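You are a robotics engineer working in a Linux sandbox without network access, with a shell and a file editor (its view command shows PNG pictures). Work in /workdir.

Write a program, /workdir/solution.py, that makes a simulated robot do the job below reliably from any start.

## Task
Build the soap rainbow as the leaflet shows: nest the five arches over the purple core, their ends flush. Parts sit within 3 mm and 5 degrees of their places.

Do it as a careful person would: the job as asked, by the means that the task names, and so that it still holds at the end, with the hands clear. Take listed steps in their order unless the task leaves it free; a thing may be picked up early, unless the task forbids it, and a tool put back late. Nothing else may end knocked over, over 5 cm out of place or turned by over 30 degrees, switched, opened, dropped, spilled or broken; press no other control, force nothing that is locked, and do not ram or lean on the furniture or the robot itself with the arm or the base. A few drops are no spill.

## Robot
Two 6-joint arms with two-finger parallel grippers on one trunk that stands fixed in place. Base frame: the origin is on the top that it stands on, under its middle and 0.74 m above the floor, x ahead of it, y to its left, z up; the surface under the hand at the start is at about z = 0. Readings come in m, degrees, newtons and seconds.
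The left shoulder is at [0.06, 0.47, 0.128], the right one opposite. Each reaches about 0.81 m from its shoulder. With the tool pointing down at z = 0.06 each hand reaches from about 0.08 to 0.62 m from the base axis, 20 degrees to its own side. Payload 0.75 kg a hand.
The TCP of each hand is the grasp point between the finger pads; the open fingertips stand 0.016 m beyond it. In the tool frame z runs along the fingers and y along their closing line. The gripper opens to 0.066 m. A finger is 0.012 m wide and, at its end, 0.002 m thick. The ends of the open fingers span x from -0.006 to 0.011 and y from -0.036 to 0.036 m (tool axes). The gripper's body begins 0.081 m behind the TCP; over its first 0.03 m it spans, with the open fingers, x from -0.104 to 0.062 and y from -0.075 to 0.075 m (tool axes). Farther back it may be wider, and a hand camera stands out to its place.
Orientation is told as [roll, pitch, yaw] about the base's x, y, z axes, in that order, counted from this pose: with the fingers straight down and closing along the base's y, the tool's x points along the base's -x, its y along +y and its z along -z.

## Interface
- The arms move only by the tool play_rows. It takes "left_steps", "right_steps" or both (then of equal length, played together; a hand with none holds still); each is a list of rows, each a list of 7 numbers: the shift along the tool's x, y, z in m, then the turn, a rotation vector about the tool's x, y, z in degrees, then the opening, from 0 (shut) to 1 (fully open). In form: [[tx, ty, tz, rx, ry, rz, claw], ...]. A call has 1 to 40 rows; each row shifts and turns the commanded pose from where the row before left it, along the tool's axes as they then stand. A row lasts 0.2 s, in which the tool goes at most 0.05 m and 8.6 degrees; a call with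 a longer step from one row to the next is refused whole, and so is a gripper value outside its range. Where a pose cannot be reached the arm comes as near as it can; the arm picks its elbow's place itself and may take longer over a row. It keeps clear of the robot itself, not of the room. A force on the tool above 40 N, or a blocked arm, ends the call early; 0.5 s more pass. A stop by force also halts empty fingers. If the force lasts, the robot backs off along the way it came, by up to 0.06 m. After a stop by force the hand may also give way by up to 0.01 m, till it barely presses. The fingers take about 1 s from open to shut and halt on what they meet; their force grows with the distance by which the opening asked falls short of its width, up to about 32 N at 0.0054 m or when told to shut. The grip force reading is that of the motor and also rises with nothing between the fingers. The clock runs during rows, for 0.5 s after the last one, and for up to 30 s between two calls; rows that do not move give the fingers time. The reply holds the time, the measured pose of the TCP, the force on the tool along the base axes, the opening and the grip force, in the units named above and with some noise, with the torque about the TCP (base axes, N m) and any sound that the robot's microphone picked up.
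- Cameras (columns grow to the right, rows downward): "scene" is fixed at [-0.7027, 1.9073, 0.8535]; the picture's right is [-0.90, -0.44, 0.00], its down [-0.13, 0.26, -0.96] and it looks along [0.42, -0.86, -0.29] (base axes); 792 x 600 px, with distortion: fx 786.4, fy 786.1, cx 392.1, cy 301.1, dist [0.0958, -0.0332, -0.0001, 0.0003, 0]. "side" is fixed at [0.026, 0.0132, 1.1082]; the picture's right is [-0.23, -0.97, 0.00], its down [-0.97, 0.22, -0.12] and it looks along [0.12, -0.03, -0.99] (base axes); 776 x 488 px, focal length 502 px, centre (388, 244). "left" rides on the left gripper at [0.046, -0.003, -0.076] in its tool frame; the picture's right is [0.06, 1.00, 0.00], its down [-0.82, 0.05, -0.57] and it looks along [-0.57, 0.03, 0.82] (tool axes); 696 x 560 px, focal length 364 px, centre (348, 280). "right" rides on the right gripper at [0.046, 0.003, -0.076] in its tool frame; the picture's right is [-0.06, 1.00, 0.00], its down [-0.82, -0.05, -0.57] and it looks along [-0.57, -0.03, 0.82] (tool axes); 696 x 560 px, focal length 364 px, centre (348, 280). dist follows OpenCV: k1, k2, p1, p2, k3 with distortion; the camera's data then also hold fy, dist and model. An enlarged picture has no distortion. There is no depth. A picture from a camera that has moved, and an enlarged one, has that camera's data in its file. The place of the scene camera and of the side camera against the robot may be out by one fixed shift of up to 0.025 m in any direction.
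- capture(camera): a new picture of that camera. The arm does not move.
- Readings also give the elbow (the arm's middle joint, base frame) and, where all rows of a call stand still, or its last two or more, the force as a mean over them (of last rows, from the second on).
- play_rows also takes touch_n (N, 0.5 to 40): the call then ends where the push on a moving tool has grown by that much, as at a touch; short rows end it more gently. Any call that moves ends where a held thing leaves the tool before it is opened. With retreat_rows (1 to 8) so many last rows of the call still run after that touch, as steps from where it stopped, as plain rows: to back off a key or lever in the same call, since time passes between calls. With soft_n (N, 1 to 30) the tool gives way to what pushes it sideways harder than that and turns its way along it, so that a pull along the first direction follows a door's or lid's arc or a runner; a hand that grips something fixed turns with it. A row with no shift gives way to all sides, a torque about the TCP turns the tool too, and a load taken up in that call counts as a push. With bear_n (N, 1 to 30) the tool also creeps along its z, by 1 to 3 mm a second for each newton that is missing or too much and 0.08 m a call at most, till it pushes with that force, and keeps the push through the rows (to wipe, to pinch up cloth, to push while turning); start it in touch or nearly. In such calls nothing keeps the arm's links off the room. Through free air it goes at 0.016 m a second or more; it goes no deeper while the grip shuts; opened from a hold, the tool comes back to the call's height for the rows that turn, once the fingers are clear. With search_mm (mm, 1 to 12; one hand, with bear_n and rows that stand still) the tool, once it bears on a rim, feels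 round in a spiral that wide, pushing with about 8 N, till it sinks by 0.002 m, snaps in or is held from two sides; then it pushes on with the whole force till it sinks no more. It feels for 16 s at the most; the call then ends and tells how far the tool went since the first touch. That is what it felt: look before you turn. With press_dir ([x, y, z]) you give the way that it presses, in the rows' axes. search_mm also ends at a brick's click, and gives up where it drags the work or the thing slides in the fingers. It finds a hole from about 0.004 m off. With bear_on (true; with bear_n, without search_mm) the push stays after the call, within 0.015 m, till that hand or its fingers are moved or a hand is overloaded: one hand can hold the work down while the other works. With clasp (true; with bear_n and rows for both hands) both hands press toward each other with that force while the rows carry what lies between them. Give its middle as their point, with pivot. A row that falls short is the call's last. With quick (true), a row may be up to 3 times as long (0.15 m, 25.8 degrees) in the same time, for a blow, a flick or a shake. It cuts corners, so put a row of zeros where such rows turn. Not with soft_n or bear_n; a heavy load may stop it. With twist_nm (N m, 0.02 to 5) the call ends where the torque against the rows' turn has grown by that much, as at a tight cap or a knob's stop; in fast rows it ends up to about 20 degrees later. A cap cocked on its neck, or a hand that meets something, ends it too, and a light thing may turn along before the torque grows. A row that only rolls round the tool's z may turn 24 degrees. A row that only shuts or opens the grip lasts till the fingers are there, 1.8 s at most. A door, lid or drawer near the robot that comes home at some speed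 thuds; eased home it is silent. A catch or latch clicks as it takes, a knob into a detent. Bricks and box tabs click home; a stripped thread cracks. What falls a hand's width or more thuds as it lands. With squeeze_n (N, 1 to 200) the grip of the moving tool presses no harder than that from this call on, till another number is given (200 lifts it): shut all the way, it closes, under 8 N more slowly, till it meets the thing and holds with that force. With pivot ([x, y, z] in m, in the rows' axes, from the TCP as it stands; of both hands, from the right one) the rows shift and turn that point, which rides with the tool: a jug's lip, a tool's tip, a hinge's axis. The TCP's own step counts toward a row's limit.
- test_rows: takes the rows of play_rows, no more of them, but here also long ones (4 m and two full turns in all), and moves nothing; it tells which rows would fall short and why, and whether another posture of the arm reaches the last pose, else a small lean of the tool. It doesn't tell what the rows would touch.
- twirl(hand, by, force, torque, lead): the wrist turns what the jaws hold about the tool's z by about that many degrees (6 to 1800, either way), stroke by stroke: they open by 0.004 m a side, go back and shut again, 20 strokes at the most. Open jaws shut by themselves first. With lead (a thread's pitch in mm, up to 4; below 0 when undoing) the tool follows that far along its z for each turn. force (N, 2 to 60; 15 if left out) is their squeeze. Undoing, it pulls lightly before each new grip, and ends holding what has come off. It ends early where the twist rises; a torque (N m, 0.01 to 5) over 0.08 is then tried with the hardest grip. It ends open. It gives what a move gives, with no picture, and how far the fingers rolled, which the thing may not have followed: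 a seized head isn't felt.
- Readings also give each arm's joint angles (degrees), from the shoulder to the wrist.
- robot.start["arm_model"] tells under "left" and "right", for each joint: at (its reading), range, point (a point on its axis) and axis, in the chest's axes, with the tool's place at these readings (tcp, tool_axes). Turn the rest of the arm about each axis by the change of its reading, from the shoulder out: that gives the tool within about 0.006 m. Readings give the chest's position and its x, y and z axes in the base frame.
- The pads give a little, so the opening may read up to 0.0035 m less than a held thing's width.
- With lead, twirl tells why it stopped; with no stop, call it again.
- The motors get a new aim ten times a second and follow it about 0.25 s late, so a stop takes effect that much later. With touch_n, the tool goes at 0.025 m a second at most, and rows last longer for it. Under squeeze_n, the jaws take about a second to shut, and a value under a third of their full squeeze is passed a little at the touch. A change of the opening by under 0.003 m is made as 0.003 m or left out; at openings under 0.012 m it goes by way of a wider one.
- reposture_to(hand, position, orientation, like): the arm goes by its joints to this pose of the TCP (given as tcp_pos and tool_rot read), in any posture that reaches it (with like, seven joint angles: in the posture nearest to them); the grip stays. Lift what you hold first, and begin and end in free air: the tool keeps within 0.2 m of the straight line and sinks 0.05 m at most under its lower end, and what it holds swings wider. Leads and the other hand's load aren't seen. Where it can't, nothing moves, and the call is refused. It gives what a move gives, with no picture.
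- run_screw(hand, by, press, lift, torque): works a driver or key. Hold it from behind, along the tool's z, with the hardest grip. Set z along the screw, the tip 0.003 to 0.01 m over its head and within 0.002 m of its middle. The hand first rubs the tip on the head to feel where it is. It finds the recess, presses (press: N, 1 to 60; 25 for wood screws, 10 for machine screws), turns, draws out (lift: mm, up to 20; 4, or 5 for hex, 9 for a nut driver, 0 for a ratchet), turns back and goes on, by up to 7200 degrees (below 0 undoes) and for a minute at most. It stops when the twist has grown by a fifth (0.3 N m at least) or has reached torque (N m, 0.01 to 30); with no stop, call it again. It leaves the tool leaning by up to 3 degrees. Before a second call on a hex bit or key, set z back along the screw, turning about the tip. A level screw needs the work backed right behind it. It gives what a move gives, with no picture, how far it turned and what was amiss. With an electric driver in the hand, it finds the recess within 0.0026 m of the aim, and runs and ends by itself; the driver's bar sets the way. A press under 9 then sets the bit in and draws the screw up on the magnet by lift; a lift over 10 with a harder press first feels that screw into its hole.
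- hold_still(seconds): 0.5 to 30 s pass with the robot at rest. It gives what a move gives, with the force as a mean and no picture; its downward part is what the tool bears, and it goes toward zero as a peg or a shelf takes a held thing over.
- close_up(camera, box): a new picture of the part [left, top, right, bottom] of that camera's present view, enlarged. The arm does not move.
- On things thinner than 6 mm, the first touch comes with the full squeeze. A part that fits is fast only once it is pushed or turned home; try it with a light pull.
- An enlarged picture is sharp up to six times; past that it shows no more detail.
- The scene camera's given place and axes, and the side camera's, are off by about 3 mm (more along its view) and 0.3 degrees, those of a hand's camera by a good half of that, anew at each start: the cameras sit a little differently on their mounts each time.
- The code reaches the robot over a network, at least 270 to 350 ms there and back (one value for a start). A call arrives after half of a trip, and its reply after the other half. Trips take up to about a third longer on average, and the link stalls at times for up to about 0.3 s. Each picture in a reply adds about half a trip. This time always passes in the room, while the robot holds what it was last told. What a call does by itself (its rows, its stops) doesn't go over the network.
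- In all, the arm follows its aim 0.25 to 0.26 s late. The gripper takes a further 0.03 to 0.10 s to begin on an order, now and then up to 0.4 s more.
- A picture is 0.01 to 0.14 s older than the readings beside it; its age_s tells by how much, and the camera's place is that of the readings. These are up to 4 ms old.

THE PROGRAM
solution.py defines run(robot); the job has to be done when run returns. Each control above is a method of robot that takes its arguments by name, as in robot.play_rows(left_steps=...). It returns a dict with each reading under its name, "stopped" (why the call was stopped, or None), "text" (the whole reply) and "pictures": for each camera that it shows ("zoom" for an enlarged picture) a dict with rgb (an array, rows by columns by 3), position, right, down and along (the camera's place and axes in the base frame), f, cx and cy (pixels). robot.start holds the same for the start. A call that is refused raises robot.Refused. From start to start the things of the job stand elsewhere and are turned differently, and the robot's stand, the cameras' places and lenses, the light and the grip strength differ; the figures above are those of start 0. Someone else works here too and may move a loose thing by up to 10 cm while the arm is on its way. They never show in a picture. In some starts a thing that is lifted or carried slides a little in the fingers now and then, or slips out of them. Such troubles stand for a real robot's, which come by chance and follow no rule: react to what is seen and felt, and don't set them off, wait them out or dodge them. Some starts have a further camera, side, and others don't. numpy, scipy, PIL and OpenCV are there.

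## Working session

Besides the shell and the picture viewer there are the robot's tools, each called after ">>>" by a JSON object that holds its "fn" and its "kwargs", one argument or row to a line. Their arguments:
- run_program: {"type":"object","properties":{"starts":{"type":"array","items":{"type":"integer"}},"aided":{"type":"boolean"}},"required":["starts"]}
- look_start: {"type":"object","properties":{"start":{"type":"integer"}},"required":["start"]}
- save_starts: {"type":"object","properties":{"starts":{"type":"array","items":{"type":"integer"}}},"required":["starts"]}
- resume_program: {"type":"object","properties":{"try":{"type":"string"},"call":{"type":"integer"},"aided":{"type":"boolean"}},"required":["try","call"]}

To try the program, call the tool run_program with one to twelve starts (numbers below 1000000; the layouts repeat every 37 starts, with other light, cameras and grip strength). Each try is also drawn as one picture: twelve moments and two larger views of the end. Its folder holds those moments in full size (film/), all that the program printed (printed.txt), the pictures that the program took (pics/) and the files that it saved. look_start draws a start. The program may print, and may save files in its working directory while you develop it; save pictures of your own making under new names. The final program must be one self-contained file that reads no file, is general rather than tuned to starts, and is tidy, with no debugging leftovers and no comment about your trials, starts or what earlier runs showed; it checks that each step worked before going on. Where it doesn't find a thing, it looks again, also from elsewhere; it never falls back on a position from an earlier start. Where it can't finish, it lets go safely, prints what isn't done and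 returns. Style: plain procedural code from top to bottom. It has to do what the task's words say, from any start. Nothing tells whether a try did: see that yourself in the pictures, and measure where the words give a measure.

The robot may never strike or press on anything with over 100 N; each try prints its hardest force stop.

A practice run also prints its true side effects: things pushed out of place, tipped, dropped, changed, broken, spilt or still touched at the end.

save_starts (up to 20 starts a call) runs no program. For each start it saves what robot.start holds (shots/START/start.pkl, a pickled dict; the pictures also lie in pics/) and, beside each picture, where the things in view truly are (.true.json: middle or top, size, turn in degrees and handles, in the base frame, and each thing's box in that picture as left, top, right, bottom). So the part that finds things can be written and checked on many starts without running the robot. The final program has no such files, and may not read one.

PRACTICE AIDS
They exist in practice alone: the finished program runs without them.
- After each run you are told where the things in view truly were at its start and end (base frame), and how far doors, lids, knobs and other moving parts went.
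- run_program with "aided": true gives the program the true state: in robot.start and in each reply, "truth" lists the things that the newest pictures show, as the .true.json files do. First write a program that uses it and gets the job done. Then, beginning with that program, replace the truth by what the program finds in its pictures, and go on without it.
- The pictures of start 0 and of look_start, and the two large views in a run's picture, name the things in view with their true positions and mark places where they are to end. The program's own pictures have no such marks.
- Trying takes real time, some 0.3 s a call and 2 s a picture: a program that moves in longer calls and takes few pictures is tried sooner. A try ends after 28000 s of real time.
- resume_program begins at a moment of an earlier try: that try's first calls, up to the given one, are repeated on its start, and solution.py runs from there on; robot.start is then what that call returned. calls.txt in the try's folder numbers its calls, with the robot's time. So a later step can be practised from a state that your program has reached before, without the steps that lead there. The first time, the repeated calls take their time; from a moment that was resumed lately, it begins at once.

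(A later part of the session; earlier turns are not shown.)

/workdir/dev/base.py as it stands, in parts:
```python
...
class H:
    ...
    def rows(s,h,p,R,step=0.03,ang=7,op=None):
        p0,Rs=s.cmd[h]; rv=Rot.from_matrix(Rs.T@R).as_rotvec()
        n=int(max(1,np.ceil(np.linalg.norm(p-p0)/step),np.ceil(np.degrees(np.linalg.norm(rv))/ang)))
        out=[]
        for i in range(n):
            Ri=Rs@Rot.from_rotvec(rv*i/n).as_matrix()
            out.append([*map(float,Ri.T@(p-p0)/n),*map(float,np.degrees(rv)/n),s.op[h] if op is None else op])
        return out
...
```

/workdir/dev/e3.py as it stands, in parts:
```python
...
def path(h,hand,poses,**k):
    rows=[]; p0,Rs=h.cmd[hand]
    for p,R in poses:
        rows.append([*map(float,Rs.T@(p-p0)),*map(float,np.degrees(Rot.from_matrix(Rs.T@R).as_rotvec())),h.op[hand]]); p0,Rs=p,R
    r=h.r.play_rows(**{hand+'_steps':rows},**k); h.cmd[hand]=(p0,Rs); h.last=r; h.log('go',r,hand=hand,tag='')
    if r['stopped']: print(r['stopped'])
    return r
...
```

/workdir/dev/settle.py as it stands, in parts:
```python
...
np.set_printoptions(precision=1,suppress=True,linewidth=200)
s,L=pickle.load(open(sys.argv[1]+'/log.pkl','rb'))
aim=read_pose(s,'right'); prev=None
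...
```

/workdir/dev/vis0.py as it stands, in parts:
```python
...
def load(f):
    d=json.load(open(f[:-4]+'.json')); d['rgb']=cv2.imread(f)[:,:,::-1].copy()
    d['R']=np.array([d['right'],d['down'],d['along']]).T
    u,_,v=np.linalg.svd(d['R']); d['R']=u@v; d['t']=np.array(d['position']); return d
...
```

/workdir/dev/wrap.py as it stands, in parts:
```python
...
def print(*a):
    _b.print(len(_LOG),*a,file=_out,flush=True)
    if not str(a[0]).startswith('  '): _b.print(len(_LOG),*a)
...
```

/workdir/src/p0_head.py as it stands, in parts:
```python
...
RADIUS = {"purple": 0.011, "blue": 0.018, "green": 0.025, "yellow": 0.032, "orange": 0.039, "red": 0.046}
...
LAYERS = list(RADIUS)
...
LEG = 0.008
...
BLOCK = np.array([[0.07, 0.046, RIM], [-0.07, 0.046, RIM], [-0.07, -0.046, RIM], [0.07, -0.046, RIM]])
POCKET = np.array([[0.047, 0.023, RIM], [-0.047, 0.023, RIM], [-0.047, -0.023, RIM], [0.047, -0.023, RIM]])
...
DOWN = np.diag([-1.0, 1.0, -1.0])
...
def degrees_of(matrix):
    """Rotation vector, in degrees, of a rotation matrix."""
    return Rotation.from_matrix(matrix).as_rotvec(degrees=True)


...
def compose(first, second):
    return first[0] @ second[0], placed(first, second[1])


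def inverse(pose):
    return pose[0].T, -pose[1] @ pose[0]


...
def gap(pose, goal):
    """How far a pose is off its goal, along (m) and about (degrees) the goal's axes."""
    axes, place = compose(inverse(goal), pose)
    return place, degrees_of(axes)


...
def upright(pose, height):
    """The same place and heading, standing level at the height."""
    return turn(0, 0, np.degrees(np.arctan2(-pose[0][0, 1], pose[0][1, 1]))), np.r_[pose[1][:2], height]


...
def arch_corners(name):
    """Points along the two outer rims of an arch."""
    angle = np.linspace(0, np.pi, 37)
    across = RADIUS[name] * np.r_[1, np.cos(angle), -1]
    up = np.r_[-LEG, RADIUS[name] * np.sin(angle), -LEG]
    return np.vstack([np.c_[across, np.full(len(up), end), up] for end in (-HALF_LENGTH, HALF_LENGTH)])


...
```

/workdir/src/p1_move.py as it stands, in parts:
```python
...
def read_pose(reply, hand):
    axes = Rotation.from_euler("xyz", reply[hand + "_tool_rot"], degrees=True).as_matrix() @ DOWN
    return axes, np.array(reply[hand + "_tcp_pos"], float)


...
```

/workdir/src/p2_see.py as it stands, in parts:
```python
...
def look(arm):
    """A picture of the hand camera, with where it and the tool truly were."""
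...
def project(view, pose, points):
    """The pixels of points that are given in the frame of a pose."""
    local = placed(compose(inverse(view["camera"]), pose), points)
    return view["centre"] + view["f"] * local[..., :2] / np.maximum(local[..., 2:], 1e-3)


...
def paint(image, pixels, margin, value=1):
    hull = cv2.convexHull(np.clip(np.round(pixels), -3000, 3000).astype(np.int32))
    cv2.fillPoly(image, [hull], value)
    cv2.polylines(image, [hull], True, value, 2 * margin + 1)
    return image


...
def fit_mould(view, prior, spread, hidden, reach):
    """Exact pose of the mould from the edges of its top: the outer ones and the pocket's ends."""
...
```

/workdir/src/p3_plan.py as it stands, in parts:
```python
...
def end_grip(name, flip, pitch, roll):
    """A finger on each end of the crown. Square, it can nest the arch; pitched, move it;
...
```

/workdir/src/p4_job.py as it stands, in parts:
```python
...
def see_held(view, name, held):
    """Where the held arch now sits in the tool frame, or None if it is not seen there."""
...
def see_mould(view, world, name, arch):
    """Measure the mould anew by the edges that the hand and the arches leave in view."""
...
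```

```bash
cd /workdir && ls runs/014_start20 | head -20; ls runs/014_start20/pics | head -10; ls runs/014_start20/pics | wc -l; sed -n 60,75p runs/014_start20/calls.txt | cut -c1-150; cat dev/sheet.py; cat dev/t4.py; cat runs/014_start20/printed.txt | tail -30 | cut -c1-200
```

```text
calls.txt
dev.txt
film
film.png
log.pkl
pics
printed.txt
solution.py
000_left.json
000_left.png
000_right.json
000_right.png
000_scene.json
000_scene.png
000_side.json
000_side.png
004_right.json
004_right.png
502
60 140.3 s play_rows
61 146.8 s play_rows
62 153.0 s play_rows
63 153.3 s capture
64 160.2 s play_rows
65 160.5 s capture
66 166.9 s play_rows
67 167.3 s capture
68 173.7 s play_rows
69 174.0 s capture
70 181.1 s play_rows
71 181.4 s capture
72 188.4 s play_rows
73 188.8 s capture
74 195.2 s play_rows
75 195.5 s capture
import sys,cv2,numpy as np,os
def sheet(files,name,cols=3,w=620):
    ims=[]
    for f in files:
        im=cv2.imread(f); hgt=int(w*560/696)
        s=min(w/im.shape[1],hgt/im.shape[0]); im=cv2.resize(im,None,fx=s,fy=s,interpolation=cv2.INTER_AREA)
        o=np.zeros((hgt,w,3),np.uint8); o[:im.shape[0],:im.shape[1]]=im[:hgt,:w]
        cv2.putText(o,os.path.basename(f)[:-4],(5,hgt-8),0,0.6,(0,255,255),2); ims.append(o)
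    while len(ims)%cols: ims.append(ims[0]*0)
    cv2.imwrite(name,np.vstack([np.hstack(ims[i:i+cols]) for i in range(0,len(ims),cols)]))
if __name__=='__main__':
    sheet(sys.argv[3:],'/workdir/v/s.png',int(sys.argv[1]),int(sys.argv[2]))
import pickle,glob,sys,time
exec(open('/workdir/src/p0_head.py').read()+open('/workdir/src/p1_move.py').read()+open('/workdir/src/p2_see.py').read())
np.set_printoptions(linewidth=200,suppress=True,precision=2)
class Fake:
    def capture(s,camera): return {'pictures':{camera:s.pic}}
ims=[]
for n in(1,14,24,31,4,7,13,17,20,26,28,33):
    mount,out=pickle.load(open(f'/workdir/runs/010_start{n}/survey.pkl','rb')); r=Fake()
    arm=dict(robot=r,hand='right',mount=mount,skew=np.eye(3),gain=np.ones(3),mount_error=np.zeros(3),reply={'right_opening':.066})
    def L(i): r.pic=out[i][0]; return look(arm)
    T={t['name'].split()[0] if 'arch' in t['name'] else t['name']:t for o in out for t in o[1] if 'arch' in t['name'] or 'rainbow' in t['name']}
    arm['gain']=TABLE_RGB/np.median(L(2)['rgb'][:200,200:500],axis=(0,1))
    ok=calibrate_mount(arm,L(2)); pass
    for i in(7,8):
        v=L(i); s=sightings(v,'purple',CORE_HEIGHT,[3,3,40,.03,.03,.005])
        if s:
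            m,q=fit_mould(v,s[0][1],[5,5,5,.01,.01,.01],v['fingers'],25); m=facing(m,[0,-1,0])
            0 and print('   M miss %.1f q %.2f'%(s[0][0]*1e3,q),degrees_of(m[0]@turn(0,0,90)),(m[1]-T['rainbow mould']['centre']-[0,0,.008])*1e3)
            if q>.6: arm['skew']=turn(0,0,-90)@m[0].T@arm['skew']
    V=[L(i) for i in range(7)]
    lf=T['rainbow leaflet']; pose=(turn(0,0,lf['yaw']+90),np.array(lf['centre'])*[1,1,0]); P=[];Q=[]
    g=np.array([[-.0965+z*.51,y,z] for z in np.linspace(.01,.1,20) for y in np.linspace(-.19,.19,60)])
    t=np.array([[x,y,0] for x in np.linspace(.05,lf['centre'][0]-.15,40) for y in np.linspace(-.5,.08,60)])
    for v in V:
        hid=v['fingers']; f=np.dstack([v['hsv'],v['rgb'][...,2]])
        a=project(v,pose,g); P.append(sample(f,a)[sample(hid,a)==0]); a=project(v,(np.eye(3),np.zeros(3)),t); Q.append(sample(f,a)[sample(hid,a)==0])
    P=np.vstack(P);Q=np.vstack(Q); print(n,'paper sat',np.percentile(P[:,1],[20,50,70]),'B',np.percentile(P[:,3],[30,50,80]).round(),'table sat',np.percentile(Q[:,1],[3,10,50]),'B',np.percentile(Q[:,3],[50,90,96]).round())
    v=V[3]; f=v['rgb'][...,2]*(1-v['hsv'][...,1]); ims.append(cv2.resize(cv2.applyColorMap(np.clip(f*2,0,255).astype(np.uint8),cv2.COLORMAP_JET),(330,266)))
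cv2.imwrite('/workdir/v/s.png',np.vstack([np.hstack(ims[i:i+6]) for i in range(0,12,6)]))
193 move cut short: stopped in row 7 (right hand): the held thing left the tool; the commanded pose is now the measured one
198 The blue arch is not where it should be; looking for it.
427 move cut short: stopped in row 6 (right hand): the held thing left the tool; the commanded pose is now the measured one
429 The red arch is not where it should be; looking for it.
477 move cut short: stopped in row 13 (right hand): the held thing left the tool; the commanded pose is now the measured one
479 The red arch is not where it should be; looking for it.
505 The red arch is not where it should be; looking for it.
534 The red arch is not where it should be; looking for it.
568 The red arch is not where it should be; looking for it.
580 The red arch is not where it should be; looking for it.
592 The red arch is not where it should be; looking for it.
609 The red arch is not where it should be; looking for it.
626 The red arch is not where it should be; looking for it.
644 The red arch is not where it should be; looking for it.
672 The red arch is not where it should be; looking for it.
689 The red arch is not where it should be; looking for it.
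698 Not done: red not nested.
```

```bash
cd /workdir && cat > dev/rp.py <<'EOF'
import pickle,glob,sys,time,os
exec(''.join(open('/workdir/src/'+f).read() for f in sorted(os.listdir('/workdir/src')) if f.endswith('.py')))
np.set_printoptions(linewidth=200,suppress=True,precision=2)
class Run:
    def __init__(s,name):
        s.dir='/workdir/runs/'+name; s.start,s.log=pickle.load(open(s.dir+'/log.pkl','rb'))
        s.caps=[i+1 for i,d in enumerate(s.log) if d['call']=='capture']
        f=sorted(x for x in glob.glob(s.dir+'/pics/*_right.png')+glob.glob(s.dir+'/pics/*_left.png') if not os.path.basename(x).startswith('000'))
        f.sort(key=lambda x:int(os.path.basename(x).split('_')[0]))
        s.file=dict(zip(s.caps,f))
    def capture(s,camera): return {'pictures':{camera:s.pic}}
    def arm(s,n):
        d=s.log[n-1]; hand=list(d['cams'])[0]
        s.pic=dict(d['cams'][hand],rgb=cv2.imread(s.file[n])[...,::-1].copy())
        rep=next((x for x in s.log[n-1::-1] if hand+'_tcp_pos' in x),s.start)
        return dict(d['arm'],robot=s,hand=hand,reply=rep,claw=1.0,aim=read_pose(rep,hand))
    def view(s,n): return look(s.arm(n))
    def truth(s,n,name):
        for t in s.log[n-1].get('truth',[]):
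            if name in t['name'] and ('arch' in t['name'] or 'mould' in t['name']): return t
def img(view): return np.clip(view['rgb']*1.2,0,255).astype(np.uint8)[...,::-1].copy()
def draw(im,view,pose,pts,col=(0,255,255),k=1,off=(0,0),closed=False):
    p=(project(view,pose,pts)-off+.5)*k-.5
    cv2.polylines(im,[np.round(p*16).astype(np.int32)],closed,col,1,cv2.LINE_AA,4)
def crop(view,box,k):
    return cv2.resize(img(view)[box[1]:box[3],box[0]:box[2]],None,fx=k,fy=k,interpolation=cv2.INTER_CUBIC)
def draw_arch(im,view,name,pose,**kw):
    c=arch_corners(name).reshape(2,-1,3)
    for r in c: draw(im,view,pose,r,**kw)
    for i in(0,-1): draw(im,view,pose,c[:,i],**kw)
def tile(ims,cols,name='/workdir/v/s.png'):
    ims=list(ims)
    while len(ims)%cols: ims.append(ims[0]*0)
    cv2.imwrite(name,np.vstack([np.hstack(ims[i:i+cols]) for i in range(0,len(ims),cols)]))
def label(im,t): cv2.putText(im,str(t),(5,im.shape[0]-8),0,0.6,(0,255,255),2); return im
EOF
cat > dev/a1.py <<'EOF'
exec(open('/workdir/dev/rp.py').read())
r=Run('014_start20')
print(r.log[68]['truth'][:12])
tile([label(crop(r.view(n),(130,100,570,500),1.2),n) for n in (63,69,71,73,77,81)],3)
EOF
python3 dev/a1.py | cut -c1-2500
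```

```text
[{'name': 'blue soap arch', 'centre': [0.239, -0.097, 0.05], 'size': [0.036, 0.045, 0.026], 'yaw': -90.0, 'tilt': 1, 'foot_top_z': [0.036, 0.063]}, {'name': 'green soap arch', 'centre': [0.119, -0.011, 0.017], 'size': [0.05, 0.045, 0.033], 'yaw': 106.0, 'tilt': 0, 'foot_top_z': [0.0, 0.033]}, {'name': 'yellow soap arch', 'centre': [0.362, 0.019, 0.02], 'size': [0.064, 0.045, 0.04], 'yaw': 37.0, 'tilt': 0, 'foot_top_z': [0.0, 0.04]}, {'name': 'orange soap arch', 'centre': [0.329, -0.32, 0.024], 'size': [0.078, 0.045, 0.047], 'yaw': 162.0, 'tilt': 0, 'foot_top_z': [0.0, 0.047]}, {'name': 'red soap arch', 'centre': [0.237, 0.079, 0.027], 'size': [0.092, 0.045, 0.054], 'yaw': -17.0, 'tilt': 0, 'foot_top_z': [0.0, 0.054]}, {'name': 'rainbow mould', 'centre': [0.24, -0.1, 0.02], 'size': [0.14, 0.092, 0.039], 'yaw': -90.0, 'tilt': 0, 'foot_top_z': [0.0, 0.039]}, {'name': 'purple letter block', 'centre': [0.315, 0.42, 0.021], 'size': [0.017, 0.028, 0.029], 'yaw': -90.0, 'tilt': 0, 'foot_top_z': [0.006, 0.035]}, {'name': 'orange letter block', 'centre': [0.315, 0.39, 0.021], 'size': [0.014, 0.028, 0.029], 'yaw': -90.0, 'tilt': 0, 'foot_top_z': [0.006, 0.035]}, {'name': 'green letter block', 'centre': [0.315, 0.45, 0.021], 'size': [0.014, 0.028, 0.029], 'yaw': -90.0, 'tilt': 0, 'foot_top_z': [0.006, 0.035]}, {'name': 'blue letter block', 'centre': [0.315, 0.36, 0.021], 'size': [0.014, 0.028, 0.029], 'yaw': -90.0, 'tilt': 0, 'foot_top_z': [0.006, 0.035]}, {'name': 'yellow letter block', 'centre': [0.315, 0.33, 0.021], 'size': [0.01, 0.028, 0.029], 'yaw': -90.0, 'tilt': 0, 'foot_top_z': [0.006, 0.035]}, {'name': 'soap stamp body', 'centre': [0.217, 0.36, 0.02], 'size': [0.21, 0.044, 0.04], 'yaw': -90.0, 'tilt': 0, 'foot_top_z': [0.0, 0.04]}]
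```

View /workdir/v/s.png

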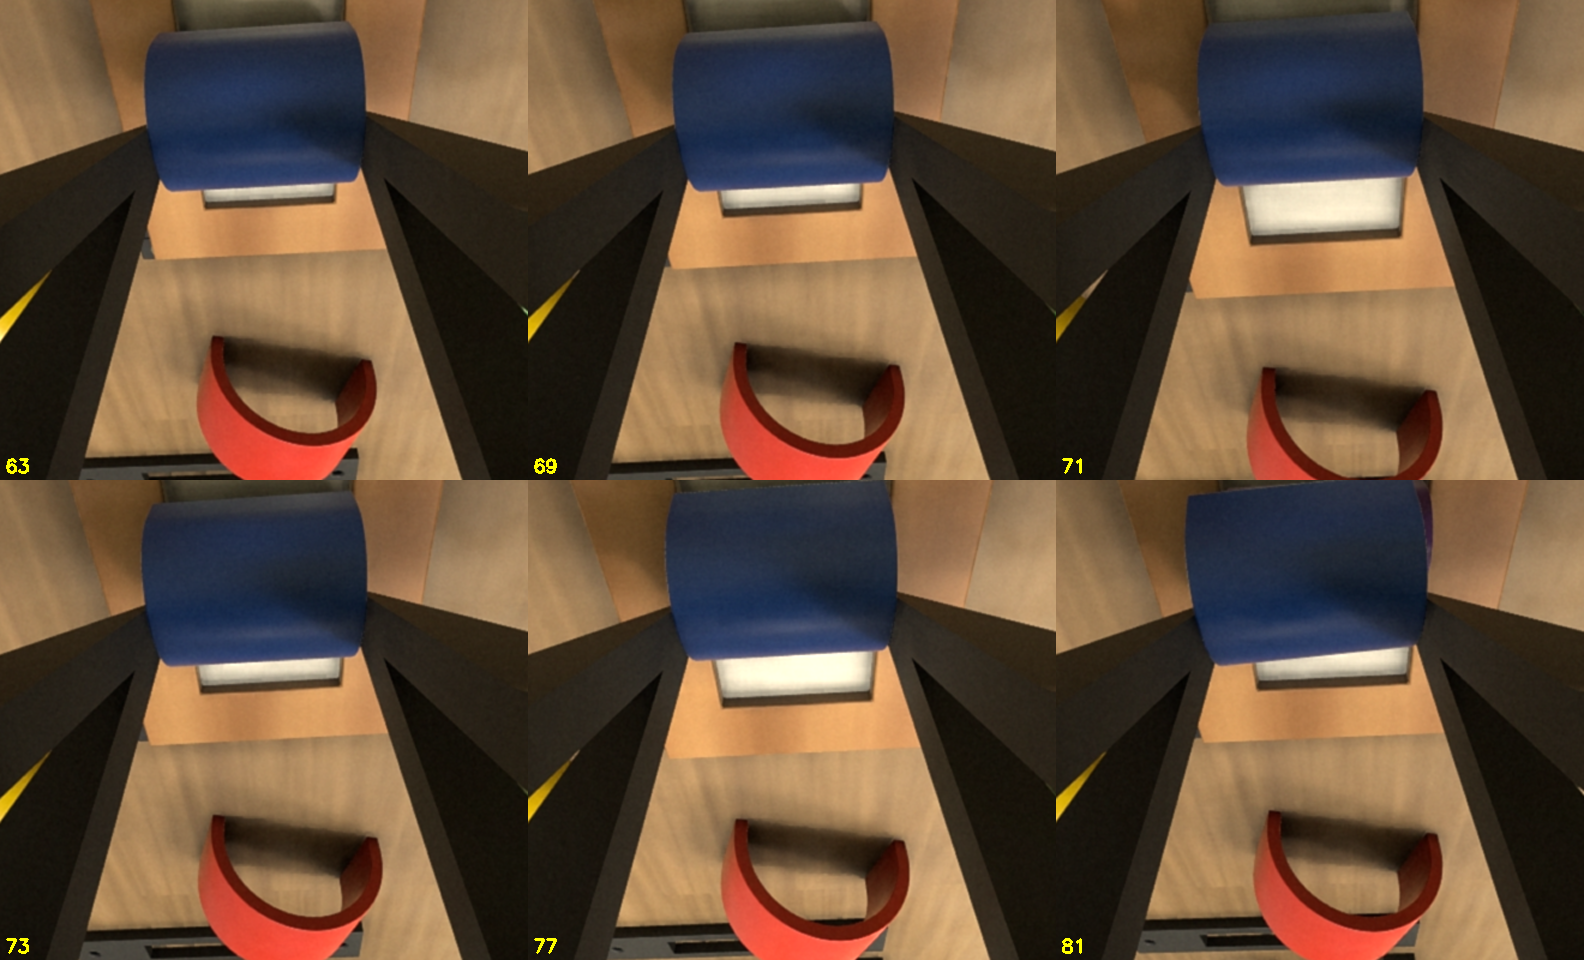

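```bash
cd /workdir && cat > dev/a2.py <<'EOF'
exec(open('/workdir/dev/rp.py').read())
import re
for d in sorted(glob.glob('/workdir/runs/014_*')):
    r=Run(os.path.basename(d)); rows=[]
    for l in open(d+'/dev.txt'):
        m=re.match(r'(\d+)\s+nest (\w+) h (\S+) \[(.*?)\] \[(.*?)\]',l)
        if m and float(m[3])>0:
            n=int(m[1]); a=r.truth(n,m[2]); M=r.truth(n,'mould')
            if a is None or M is None or a['tilt']>1: continue
            e=np.array(m[4].split(),float); t=(np.array(a['centre'])-M['centre'])*1e3
            t=np.array([t[1],-t[0],t[2]+20-28-(RADIUS[m[2]]-LEG)/2*1e3])
            rows.append((m[2],e-t))
    for name in LAYERS[1:]:
        v=np.array([e for k,e in rows if k==name])
        if len(v): print(os.path.basename(d),name,len(v),v.mean(0).round(1),v.std(0).round(1))
EOF
python3 dev/a2.py
```

```text
014_start2 blue 1 [-0.2  0.  -0.3] [0. 0. 0.]
014_start2 green 2 [-0.3 -0.2 -0.2] [0.2 0.  0.3]
014_start2 yellow 1 [-0.1 -0.4  0.5] [0. 0. 0.]
014_start2 orange 1 [ 0.6 -0.1  0.6] [0. 0. 0.]
014_start20 blue 12 [-1.4  0.  -0. ] [0.6 0.3 0.3]
014_start20 green 5 [-1.6 -0.4  0.2] [0.3 0.3 0.3]
014_start20 yellow 2 [-0.3 -0.3  0.6] [0.5 0.3 0.1]
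014_start20 orange 1 [0.3 0.4 0.3] [0. 0. 0.]
014_start21 blue 5 [-0.2  0.1 -0.3] [0.6 0.2 0.3]
014_start21 green 4 [-0.4  0.3 -0.2] [0.3 0.2 0.3]
014_start21 yellow 2 [ 0.2 -0.2  0.2] [0.1 0.1 0.5]
014_start21 orange 1 [ 0.8  0.  -0.5] [0. 0. 0.]
014_start21 red 1 [ 1.3  0.1 -0.6] [0. 0. 0.]
014_start4 blue 2 [ 0.2 -0.4 -0.4] [0.  0.2 0.3]
014_start4 green 1 [ 0.2  0.2 -0.7] [0. 0. 0.]
014_start4 yellow 1 [0.4 0.5 0.2] [0. 0. 0.]
014_start4 orange 4 [-0.2 -0.2  0.5] [0.4 0.6 0.2]
014_start7 blue 3 [ 0.1 -0.1 -0.4] [0.1 0.2 0.4]
014_start7 green 2 [ 0.1  0.1 -0.3] [0.  0.3 0.6]
014_start7 yellow 2 [0.2 0.  0.5] [0.2 0.1 0.3]
014_start7 red 2 [ 0.5 -0.   0.1] [0.1 0.3 0.3]
```

```bash
cd /workdir && cat > dev/a1.py <<'EOF'
exec(open('/workdir/dev/rp.py').read())
r=Run('014_start20')
print([l for l in open(r.dir+'/dev.txt')][0])
ims=[]
for n in (63,69):
    v=r.view(n); print(v['f'],v['centre'],v['rgb'].shape)
    held=inverse(end_grip('blue',0,0,0)['pose'])
    for i in range(3): held=see_held(v,'blue',held)
    arch=compose(v['tool'],held)
    print('held',held[1]*1e3,degrees_of(held[0]@DOWN.T))
    w={'mould':upright(arch,0.028),'top':'purple'}
    hid=paint(v['fingers'].copy(),project(v,arch,arch_corners('blue')),3)
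    w['mould']=fit_mould(v,w['mould'],[3,3,3,.005,.005,.005],hid,20)[0]
    for i in range(4):
        print(see_mould(v,w,'blue',arch),w['mould'][1]*1e3,degrees_of(w['mould'][0]),gap(arch,w['mould'])[0]*1e3)
    box=(130,0,570,380);k=2
    im=crop(v,box,k); kw=dict(k=k,off=box[:2])
    draw_arch(im,v,'blue',arch,**kw); draw(im,v,w['mould'],BLOCK,closed=True,col=(0,255,0),**kw); draw(im,v,w['mould'],POCKET,closed=True,col=(0,0,255),**kw)
    ims.append(im)
tile(ims,2)
EOF
python3 dev/a1.py | cut -c1-2500
```

```text
12   mould [241.1, -101.4, 29.9] [-0.0, 0.0, 89.6] skew [-0.9, -2.0, -4.4] mount [-1.3, -0.6, 1.4]

363.5 [347.5 279.5] (560, 696, 3)
held [ 4.85 -0.24 26.84] [ 0.54  0.97 -0.01]
True [241.03 -99.96  29.92] [-0.37  0.6  89.47] [-1.51 -1.41 26.94]
True [241.06 -99.97  29.92] [-0.49  0.48 89.34] [-1.5  -1.45 26.94]
True [241.04 -99.97  29.94] [-0.51  0.48 89.35] [-1.5  -1.48 26.92]
True [241.04 -99.95  29.93] [-0.52  0.49 89.35] [-1.52 -1.48 26.93]
363.5 [347.5 279.5] (560, 696, 3)
held [ 4.82 -0.23 26.88] [0.57 1.15 0.02]
True [241.2  -99.67  30.2 ] [-0.65  0.64 89.48] [ 1.3   0.64 16.57]
True [241.21 -99.69  30.21] [-0.67  0.62 89.45] [ 1.32  0.64 16.56]
True [241.21 -99.7   30.21] [-0.67  0.61 89.44] [ 1.32  0.63 16.56]
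True [241.21 -99.67  30.19] [-0.66  0.63 89.47] [ 1.3   0.63 16.58]
```

View /workdir/v/s.png

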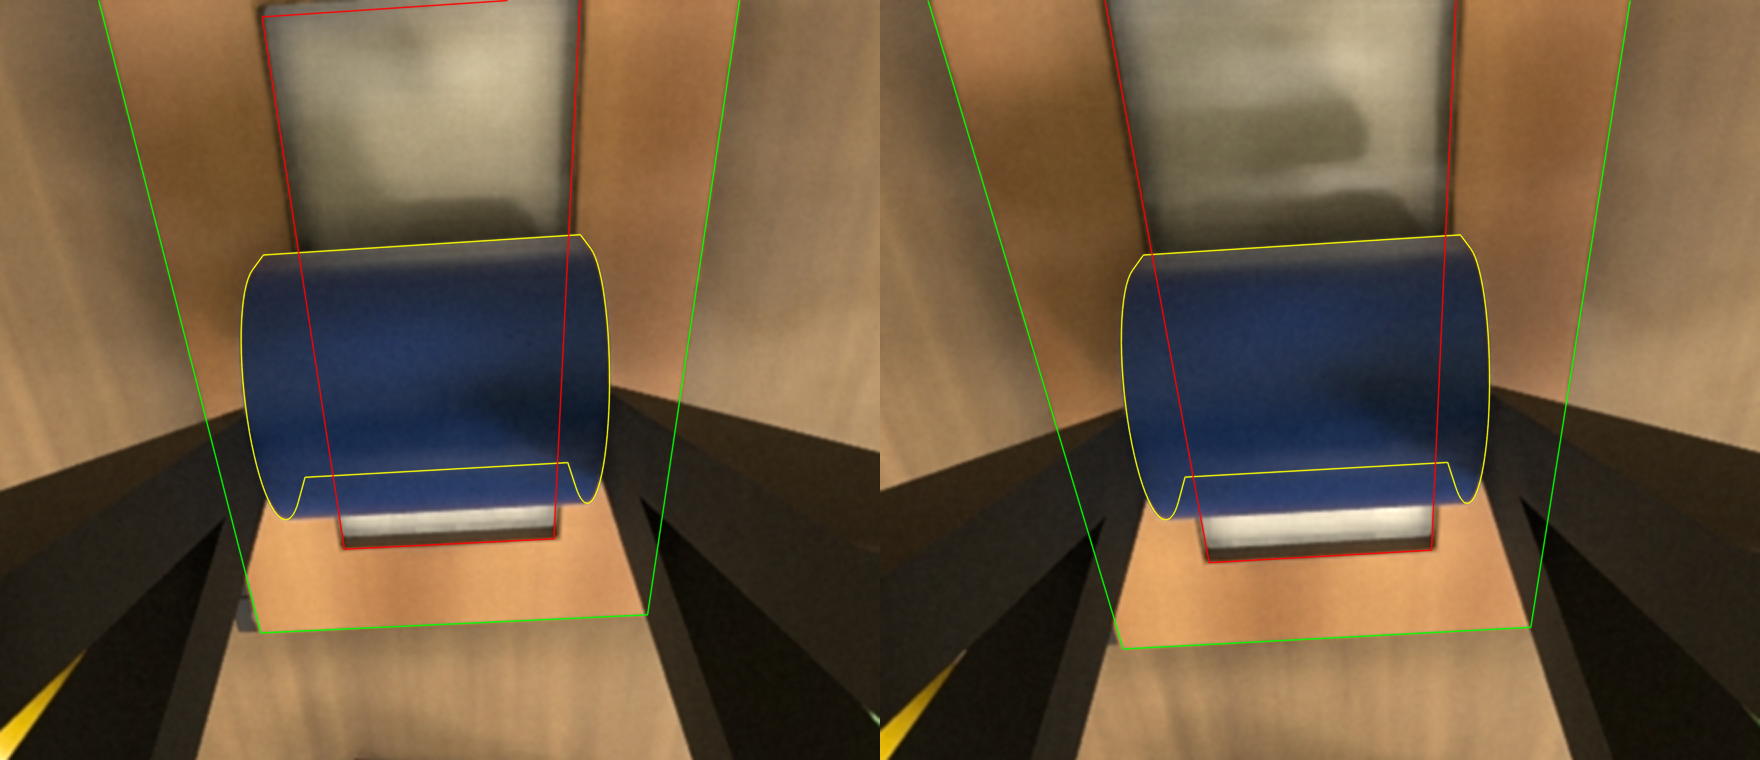

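```bash
cd /workdir && cat > dev/a2.py <<'EOF'
exec(open('/workdir/dev/rp.py').read())
import re
for d in sorted(glob.glob('/workdir/runs/'+sys.argv[1]+'_*')):
    r=Run(os.path.basename(d)); rows=[]
    for l in open(d+'/dev.txt'):
        m=re.match(r'(\d+)\s+left (\w+) ()\[(.*?)\] \[(.*?)\]',l)
        if m:
            n=int(m[1]); a=r.truth(n,m[2]); M=r.truth(n,'mould')
            if a is None or M is None: continue
            e=np.array(m[4].split(),float); t=(np.array(a['centre'])-M['centre'])*1e3
            t=np.array([t[1],-t[0],t[2]+20-28-(RADIUS[m[2]]-LEG)/2*1e3])
            print(os.path.basename(d),n,m[2],e,t,m[5],a['tilt'])
EOF
python3 dev/a2.py 014; grep -h "  held" runs/014_start*/dev.txt | python3 -c "
import sys,re,numpy as np
for l in sys.stdin:
    m=re.search(r'\(\[(.*?)\], \[(.*?)\]\)',l)
    if m and np.abs(np.array(m[1].split(','),float)).max()>2.5: print(l.strip()[:130])
"
```

```text
014_start2 47 blue [-0.2  0.6 -0.1] [0. 1. 0.] -0.2 -1.   0.4 0
014_start2 101 green [0.1 0.3 0.1] [ 0.  -0.   0.5] -0.1 -1.1 -0.4 0
014_start2 155 yellow [ 0.1 -0.1  0.4] [ 0. -0.  0.] -0.2 -0.6  0.1 0
014_start2 225 orange [-1.7  0.9  0.6] [-2.  -0.   0.5]  0.1  0.6 -0.1 0
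014_start2 284 red [-1.4  0.4  0.4] [-1. -0.  0.] -0.   0.  -0.1 0
014_start20 209 blue [-0.6 -0.5  0.2] [ 0. -0.  0.] -0.1 -6.8  0.9 0
014_start20 244 blue [-1.4 -0.8  0.4] [-1. -1.  0.]  0.4 -1.2  0.2 0
014_start20 305 green [-0.6 -3.7  3.2] [ 0.  -3.   2.5] -6.2 -1.2  0.8 7
014_start20 337 green [-0.7 -0.5  0.6] [ 0.  -1.   0.5]  0.3 -1.1 -0.5 0
014_start20 380 yellow [ 1.5 -0.4  0.6] [ 1. -1.  0.]  0.2 -0.1  0.2 0
014_start20 411 orange [ 1.9 -0.8  0.7] [ 2.  -1.   0.5] 0.2 0.7 0.  0
014_start21 63 blue [-1.3 -0.8  0.2] [ 0. -1.  0.]  0.1 -2.   0.1 0
014_start21 104 green [-0.8 -0.7  0.1] [ 0.  -1.   0.5]  0.4 -1.2 -0.2 0
014_start21 165 yellow [ 0.6 -0.2  0.4] [ 1. -0.  0.]  0.1 -0.2  0.3 0
014_start21 195 orange [-0.2  0.2  0.3] [ 0.  -0.   0.5] -0.   1.2 -0.1 0
014_start21 252 red [-1.1 -0.   0.6] [ 0. -0.  0.] 0.4 0.6 0.1 0
014_start4 57 blue [ 0.8 -0.3  0. ] [ 0. -1.  0.] -0.1 -0.7 -0.1 0
014_start4 109 green [-0.1 -0.8  0.3] [-1.  -1.   0.5]  0.3 -0.   0.1 0
014_start4 166 yellow [-1.2  0.6  0.5] [-1. -0.  0.]  0.1 -1.3  0.  0
014_start4 216 orange [-0.5  0.4  0.5] [ 0.  -0.   0.5]  0.3 -0.3  0.  0
014_start4 266 red [-1.5 -0.1  0.6] [-1. -0.  0.] 0.  0.7 0.1 0
014_start7 75 blue [-0.3 -0.4  0.1] [ 0. -0.  0.] -0.1 -1.3 -0.1 0
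014_start7 150 green [-0.5 -2.8  2.9] [ 0.  -2.   2.5] -6.5 -0.3 -0.4 7
014_start7 172 green [ 0.  -0.7  0.3] [ 0.  -1.   0.5] 0.6 0.5 0.4 0
014_start7 199 yellow [-1.   0.8  0.4] [-1.  1.  0.]  0.2 -0.   0.1 0
014_start7 233 orange [-1.8  0.3  0.8] [-2.  -0.   0.5] 0.1 1.1 0.1 0
014_start7 276 red [-1.6 -0.1  0.6] [-1. -0.  0.]  0.1  0.4 -0.1 0
148   held yellow ([0.2, -0.1, -3.0], [-0.1, 1.3, 0.1]) 0.0444 ([0.238, -0.201, 0.078], -90.0, 1)
241   held red ([0.0, -0.2, -5.4], [-0.2, 0.3, -0.1]) 0.0445 ([0.24, -0.202, 0.097], 90.0, 3)
77   held blue ([-2.6, 0.1, 1.1], [0.4, 1.0, 0.4]) 0.0446 ([0.241, -0.097, 0.037], -90.0, 13)
81   held blue ([-1.7, -0.6, 2.7], [-2.0, -2.1, 2.0]) 0.0448 ([0.244, -0.095, 0.042], -90.0, 20)
108   held blue ([-2.8, 0.1, 1.3], [0.5, 0.8, 0.3]) 0.0446 ([0.241, -0.097, 0.037], -90.0, 15)
132   held blue ([-3.1, 0.2, 1.2], [0.9, 2.7, 0.3]) 0.0446 ([0.241, -0.099, 0.036], -90.0, 10)
136   held blue ([-3.2, 0.2, 1.7], [0.4, -1.4, 0.2]) 0.0446 ([0.242, -0.097, 0.038], -90.0, 19)
166   held blue ([-3.7, 0.1, 1.5], [0.7, 2.9, 0.3]) 0.0446 ([0.242, -0.098, 0.037], -90.0, 13)
170   held blue ([-3.3, -0.0, 1.8], [-0.3, -4.7, -0.2]) 0.0446 ([0.242, -0.096, 0.039], -90.0, 23)
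192   held blue ([0.1, 0.1, -2.6], [0.4, -0.3, 0.1]) 0.0446 ([0.241, -0.098, 0.057], -90.0, 1)
241   held blue ([-2.8, 0.0, 0.9], [0.2, 1.0, 0.2]) 0.0448 ([0.241, -0.096, 0.037], -90.0, 15)
279   held green ([0.9, 0.2, -4.0], [0.3, -0.7, -0.0]) 0.0444 ([0.24, -0.095, 0.066], 90.0, 1)
294   held green ([-2.7, -0.0, 1.0], [-0.0, 1.7, 0.1]) 0.0444 ([0.24, -0.097, 0.039], 90.0, 6)
302   held green ([-1.9, -1.5, 2.7], [-3.9, -0.2, 0.9]) 0.0446 ([0.242, -0.095, 0.043], 90.0, 10)
324   held green ([-2.8, 0.1, 0.3], [0.3, 2.2, 0.1]) 0.0444 ([0.239, -0.099, 0.039], 90.0, 6)
669   held red ([1.3, -0.9, 5.3], [1.7, -0.3, 0.7]) 0.0086 ([0.374, -0.365, 0.023], 24.0, 90)
136   held green ([0.0, -0.2, -3.0], [-0.4, 1.4, 0.0]) 0.0445 ([0.239, -0.103, 0.067], 90.0, 3)
```

```bash
cd /workdir && grep -B4 "left the tool" runs/01[1-4]_start*/dev.txt | cut -c6-165 | head -90
```

```text
011_start5/dev.txt-164   held yellow ([-0.9, -0.1, -7.0], [0.2, 2.7, -0.1]) 0.0445 ([0.24, -0.102, 0.054], 90.0, 2)
011_start5/dev.txt-164    nest yellow h 16.0 [-0.6 -0.6 14.4] [0.2 0.1 0.1]
011_start5/dev.txt-166   held yellow ([-1.0, -0.1, -7.0], [0.3, 2.7, -0.1]) 0.0445 ([0.24, -0.102, 0.056], 90.0, 2)
011_start5/dev.txt-166    nest yellow h 16.0 [-0.9 -0.7 16. ] [ 0.1 -0.  -0.3]
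011_start5/dev.txt:169 move cut short: stopped in row 17 (right hand): the held thing left the tool; the commanded pose is now the measured one

012_start16/dev.txt-103   again green ([128.9, 68.4, 8.5], [1.3, 0.2, 39.4], 'tool', [0.6, 2.2, -15.6]) ([0.132, 0.062, 0.017], -141.0, 0)
012_start16/dev.txt-105   held green ([0.3, 0.9, -15.7], [20.1, -7.9, -1.9]) 0.0423 ([0.134, 0.062, 0.017], -140.0, 0)
012_start16/dev.txt-106   spot green (np.float64(13.3), [160.0, -240.0, 8.0], [11.0, 19.0, 38.0])
012_start16/dev.txt-109   held green ([0.8, 0.7, -17.1], [21.1, -6.9, -2.2]) 0.0423 ([0.162, -0.239, 0.057], -140.0, 1)
012_start16/dev.txt:110 move cut short: stopped in row 24 (right hand): the held thing left the tool; the commanded pose is now the measured one

012_start2/dev.txt-40   held blue ([-0.6, -0.2, -7.2], [-0.4, -0.0, 0.0]) 0.0446 ([0.238, -0.199, 0.059], -90.0, 2)
012_start2/dev.txt-40    nest blue h 27.0 [ 0.8  1.9 26. ] [ 0.5  0.4 -0.1]
012_start2/dev.txt-42   held blue ([-0.7, -0.2, -7.2], [-0.5, 0.5, 0.1]) 0.0446 ([0.239, -0.201, 0.049], -90.0, 1)
012_start2/dev.txt-42    nest blue h 16.0 [-0.8  1.  16. ] [-0.1  0.4 -0.1]
012_start2/dev.txt:43 move cut short: stopped in row 24 (right hand): the held thing left the tool; the commanded pose is now the measured one

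012_start2/dev.txt-68   again green ([200.8, -338.0, 7.1], [0.4, -0.3, 101.5], 'tool', [-1.3, -0.8, 84.7]) ([0.202, -0.341, 0.017], -79.0, 0)
012_start2/dev.txt-71   again green ([200.8, -338.2, 7.8], [0.4, -0.4, 101.3], 'tool', [-1.2, -1.5, 16.5]) ([0.202, -0.341, 0.017], -79.0, 0)
012_start2/dev.txt-73   again green ([201.0, -338.4, 7.7], [0.5, -0.8, 101.4], 'tool', [0.1, -1.4, -6.5]) ([0.202, -0.341, 0.017], -79.0, 0)
012_start2/dev.txt-75   held green ([0.1, -0.1, -6.4], [0.1, -0.4, -0.0]) 0.0444 ([0.201, -0.341, 0.017], -79.0, 0)
012_start2/dev.txt:76 move cut short: stopped in row 5 (right hand): the held thing left the tool; the commanded pose is now the measured one

012_start2/dev.txt-124   again yellow ([89.7, -107.2, 5.7], [-1.2, 1.1, 67.7], 'tool', [-1.9, 0.4, -15.1]) ([0.091, -0.11, 0.02], -113.0, 0)
012_start2/dev.txt-126   held yellow ([-2.9, 0.6, -14.8], [20.2, 0.6, 0.6]) 0.0427 ([0.091, -0.109, 0.02], -113.0, 0)
012_start2/dev.txt-127   spot yellow (np.float64(8.4), [200.0, -340.0, 8.0], [-2.0, 20.0, 98.0])
012_start2/dev.txt-130   held yellow ([-3.0, 0.6, -14.9], [20.4, 0.7, 0.7]) 0.0427 ([0.2, -0.338, 0.053], -83.0, 3)
012_start2/dev.txt:132 move cut short: stopped in row 7 (right hand): the held thing left the tool; the commanded pose is now the measured one

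012_start21/dev.txt-215   again red ([337.3, 86.3, 10.9], [-0.3, 0.2, 159.8], 'tool', [1.1, 1.9, 6.8]) ([0.337, 0.083, 0.027], 160.0, 0)
012_start21/dev.txt-217   again red ([337.2, 85.9, 11.1], [-0.6, 0.2, 159.7], 'tool', [-0.0, 0.0, -18.1]) ([0.337, 0.083, 0.027], 160.0, 0)
012_start21/dev.txt-219   held red ([-0.1, -1.1, -17.3], [-31.0, 1.0, 1.9]) 0.0398 ([0.337, 0.085, 0.028], 158.0, 3)
012_start21/dev.txt-220   spot red (np.float64(9.2), [360.0, -220.0, 8.0], [29.0, -10.0, 160.0])
012_start21/dev.txt:221 move cut short: stopped in row 4 (right hand): the held thing left the tool; the commanded pose is now the measured one

012_start4/dev.txt-128   again yellow ([64.3, -174.4, 8.0], [-1.2, 0.6, 77.2], 'tool', [-2.5, 2.3, 9.3]) ([0.066, -0.179, 0.02], -102.0, 0)
012_start4/dev.txt-130   again yellow ([64.2, -174.8, 8.0], [-1.6, 1.1, 77.1], 'tool', [-0.9, 1.4, -15.0]) ([0.066, -0.179, 0.02], -102.0, 0)
012_start4/dev.txt-132   held yellow ([-1.3, 0.8, -15.2], [24.7, 1.0, -0.2]) 0.0416 ([0.066, -0.179, 0.02], -101.0, 1)
012_start4/dev.txt-133   spot yellow (np.float64(3.5), [160.0, -240.0, 8.0], [6.0, 24.0, 77.0])
012_start4/dev.txt:134 move cut short: stopped in row 3 (right hand): the held thing left the tool; the commanded pose is now the measured one

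012_start4/dev.txt-157   again yellow ([64.5, -180.5, 7.7], [-1.1, 0.8, 76.1], 'tool', [-0.8, 0.8, 10.8]) ([0.066, -0.185, 0.02], -103.0, 0)
012_start4/dev.txt-159   again yellow ([64.4, -180.8, 7.7], [-1.8, 1.2, 75.9], 'tool', [-1.7, 2.0, -14.7]) ([0.066, -0.185, 0.02], -103.0, 0)
012_start4/dev.txt-161   held yellow ([-2.5, 0.7, -15.0], [24.4, 0.7, 0.7]) 0.0417 ([0.067, -0.184, 0.02], -103.0, 0)
012_start4/dev.txt-162   spot yellow (np.float64(3.4), [160.0, -240.0, 8.0], [6.0, 23.0, 77.0])
012_start4/dev.txt:164 move cut short: stopped in row 6 (right hand): the held thing left the tool; the commanded pose is now the measured one

014_start2/dev.txt-158   again orange ([251.0, -405.0, 25.0], 'yaw20 up[0.0, -0.02, 1.0]') ([0.251, -0.405, 0.024], -160.0, 0)
014_start2/dev.txt-162   again orange ([251.0, -404.0, 24.0], 'yaw20 up[0.0, -0.01, 1.0]') ([0.251, -0.405, 0.024], -160.0, 0)
014_start2/dev.txt-164   again orange ([251.0, -404.0, 24.0], 'yaw20 up[-0.01, -0.01, 1.0]') ([0.251, -0.405, 0.024], -160.0, 0)
014_start2/dev.txt-166   held orange ([-0.4, -1.0, -0.1], [0.1, 0.2, 0.0]) 0.0444 ([0.25, -0.405, 0.024], -160.0, 0)
014_start2/dev.txt:168 move cut short: stopped in row 9 (right hand): the held thing left the tool; the commanded pose is now the measured one

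014_start2/dev.txt-234   again red ([267.0, -2.0, 24.0], 'yaw145 up[-0.02, 0.01, 1.0]') ([0.27, -0.006, 0.027], 145.0, 0)
014_start2/dev.txt-236   held red ([0.2, 0.2, -0.2], [-0.4, 1.6, -0.0]) 0.0445 ([0.269, -0.006, 0.027], 145.0, 0)
014_start2/dev.txt-241   held red ([0.0, -0.2, -5.4], [-0.2, 0.3, -0.1]) 0.0445 ([0.24, -0.202, 0.097], 90.0, 3)
014_start2/dev.txt-241    nest red h 55.0 [-1.  -0.5 49.9] [-0.5  0.4  0.1]
014_start2/dev.txt:242 move cut short: stopped in row 10 (right hand): the held thing left the tool; the commanded pose is now the measured one

014_start20/dev.txt-186   again blue ([243.0, -102.0, 36.0], 'yaw90 up[-0.02, 0.0, 1.0]') ([0.242, -0.102, 0.033], -90.0, 0)
014_start20/dev.txt-188   held blue ([1.4, -1.3, -0.3], [-0.9, -0.3, -0.2]) 0.0448 ([0.242, -0.101, 0.033], -90.0, 0)
014_start20/dev.txt-192   held blue ([0.1, 0.1, -2.6], [0.4, -0.3, 0.1]) 0.0446 ([0.241, -0.098, 0.057], -90.0, 1)
014_start20/dev.txt-192    nest blue h 27.0 [ 0.6 -0.2 24.2] [ 0.6 -0.3  0.1]
014_start20/dev.txt:193 move cut short: stopped in row 7 (right hand): the held thing left the tool; the commanded pose is now the measured one

014_start20/dev.txt-419   again red ([239.0, 78.0, 31.0], 'yaw162 up[0.0, 0.01, 1.0]') ([0.237, 0.079, 0.027], -17.0, 0)
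014_start20/dev.txt-422   again red ([239.0, 78.0, 32.0], 'yaw162 up[-0.0, 0.01, 1.0]') ([0.237, 0.079, 0.027], -17.0, 0)
014_start20/dev.txt-424   held red ([-1.3, -1.7, -0.3], [0.5, 0.2, -0.8]) 0.0448 ([0.238, 0.083, 0.027], -18.0, 0)
014_start20/dev.txt-425   spot red (2, [240.0, 39.0, 8.0], 'yaw180 up[0.0, 0.0, 1.0]', [8.0, 1.0, 181.0])
014_start20/dev.txt:427 move cut short: stopped in row 6 (right hand): the held thing left the tool; the commanded pose is now the measured one

014_start20/dev.txt-468   again red ([239.0, 41.0, 31.0], 'yaw0 up[-0.0, -0.01, 1.0]') ([0.238, 0.042, 0.027], 0.0, 0)
014_start20/dev.txt-470   again red ([238.0, 41.0, 31.0], 'yaw0 up[0.02, -0.01, 1.0]') ([0.238, 0.042, 0.027], 0.0, 0)
014_start20/dev.txt-473   again red ([239.0, 41.0, 31.0], 'yaw0 up[-0.02, -0.01, 1.0]') ([0.238, 0.042, 0.027], 0.0, 0)
014_start20/dev.txt-475   held red ([1.1, 1.7, -0.1], [-0.2, 0.0, 0.1]) 0.0444 ([0.238, 0.044, 0.027], 0.0, 0)
014_start20/dev.txt:477 move cut short: stopped in row 13 (right hand): the held thing left the tool; the commanded pose is now the measured one

014_start7/dev.txt-129   again green ([196.0, 60.0, 15.0], 'yaw-29 up[-0.03, -0.0, 1.0]') ([0.199, 0.059, 0.017], 151.0, 0)
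014_start7/dev.txt-131   held green ([0.2, -0.9, -0.5], [-0.2, 0.9, 0.1]) 0.0445 ([0.199, 0.059, 0.017], 151.0, 0)
014_start7/dev.txt-136   held green ([0.0, -0.2, -3.0], [-0.4, 1.4, 0.0]) 0.0445 ([0.239, -0.103, 0.067], 90.0, 3)
014_start7/dev.txt-136    nest green h 34.0 [-1.8  0.2 30.2] [-0.5  1.8  0.1]
014_start7/dev.txt:137 move cut short: stopped in row 13 (right hand): the held thing left the tool; the commanded pose is now the measured one
```

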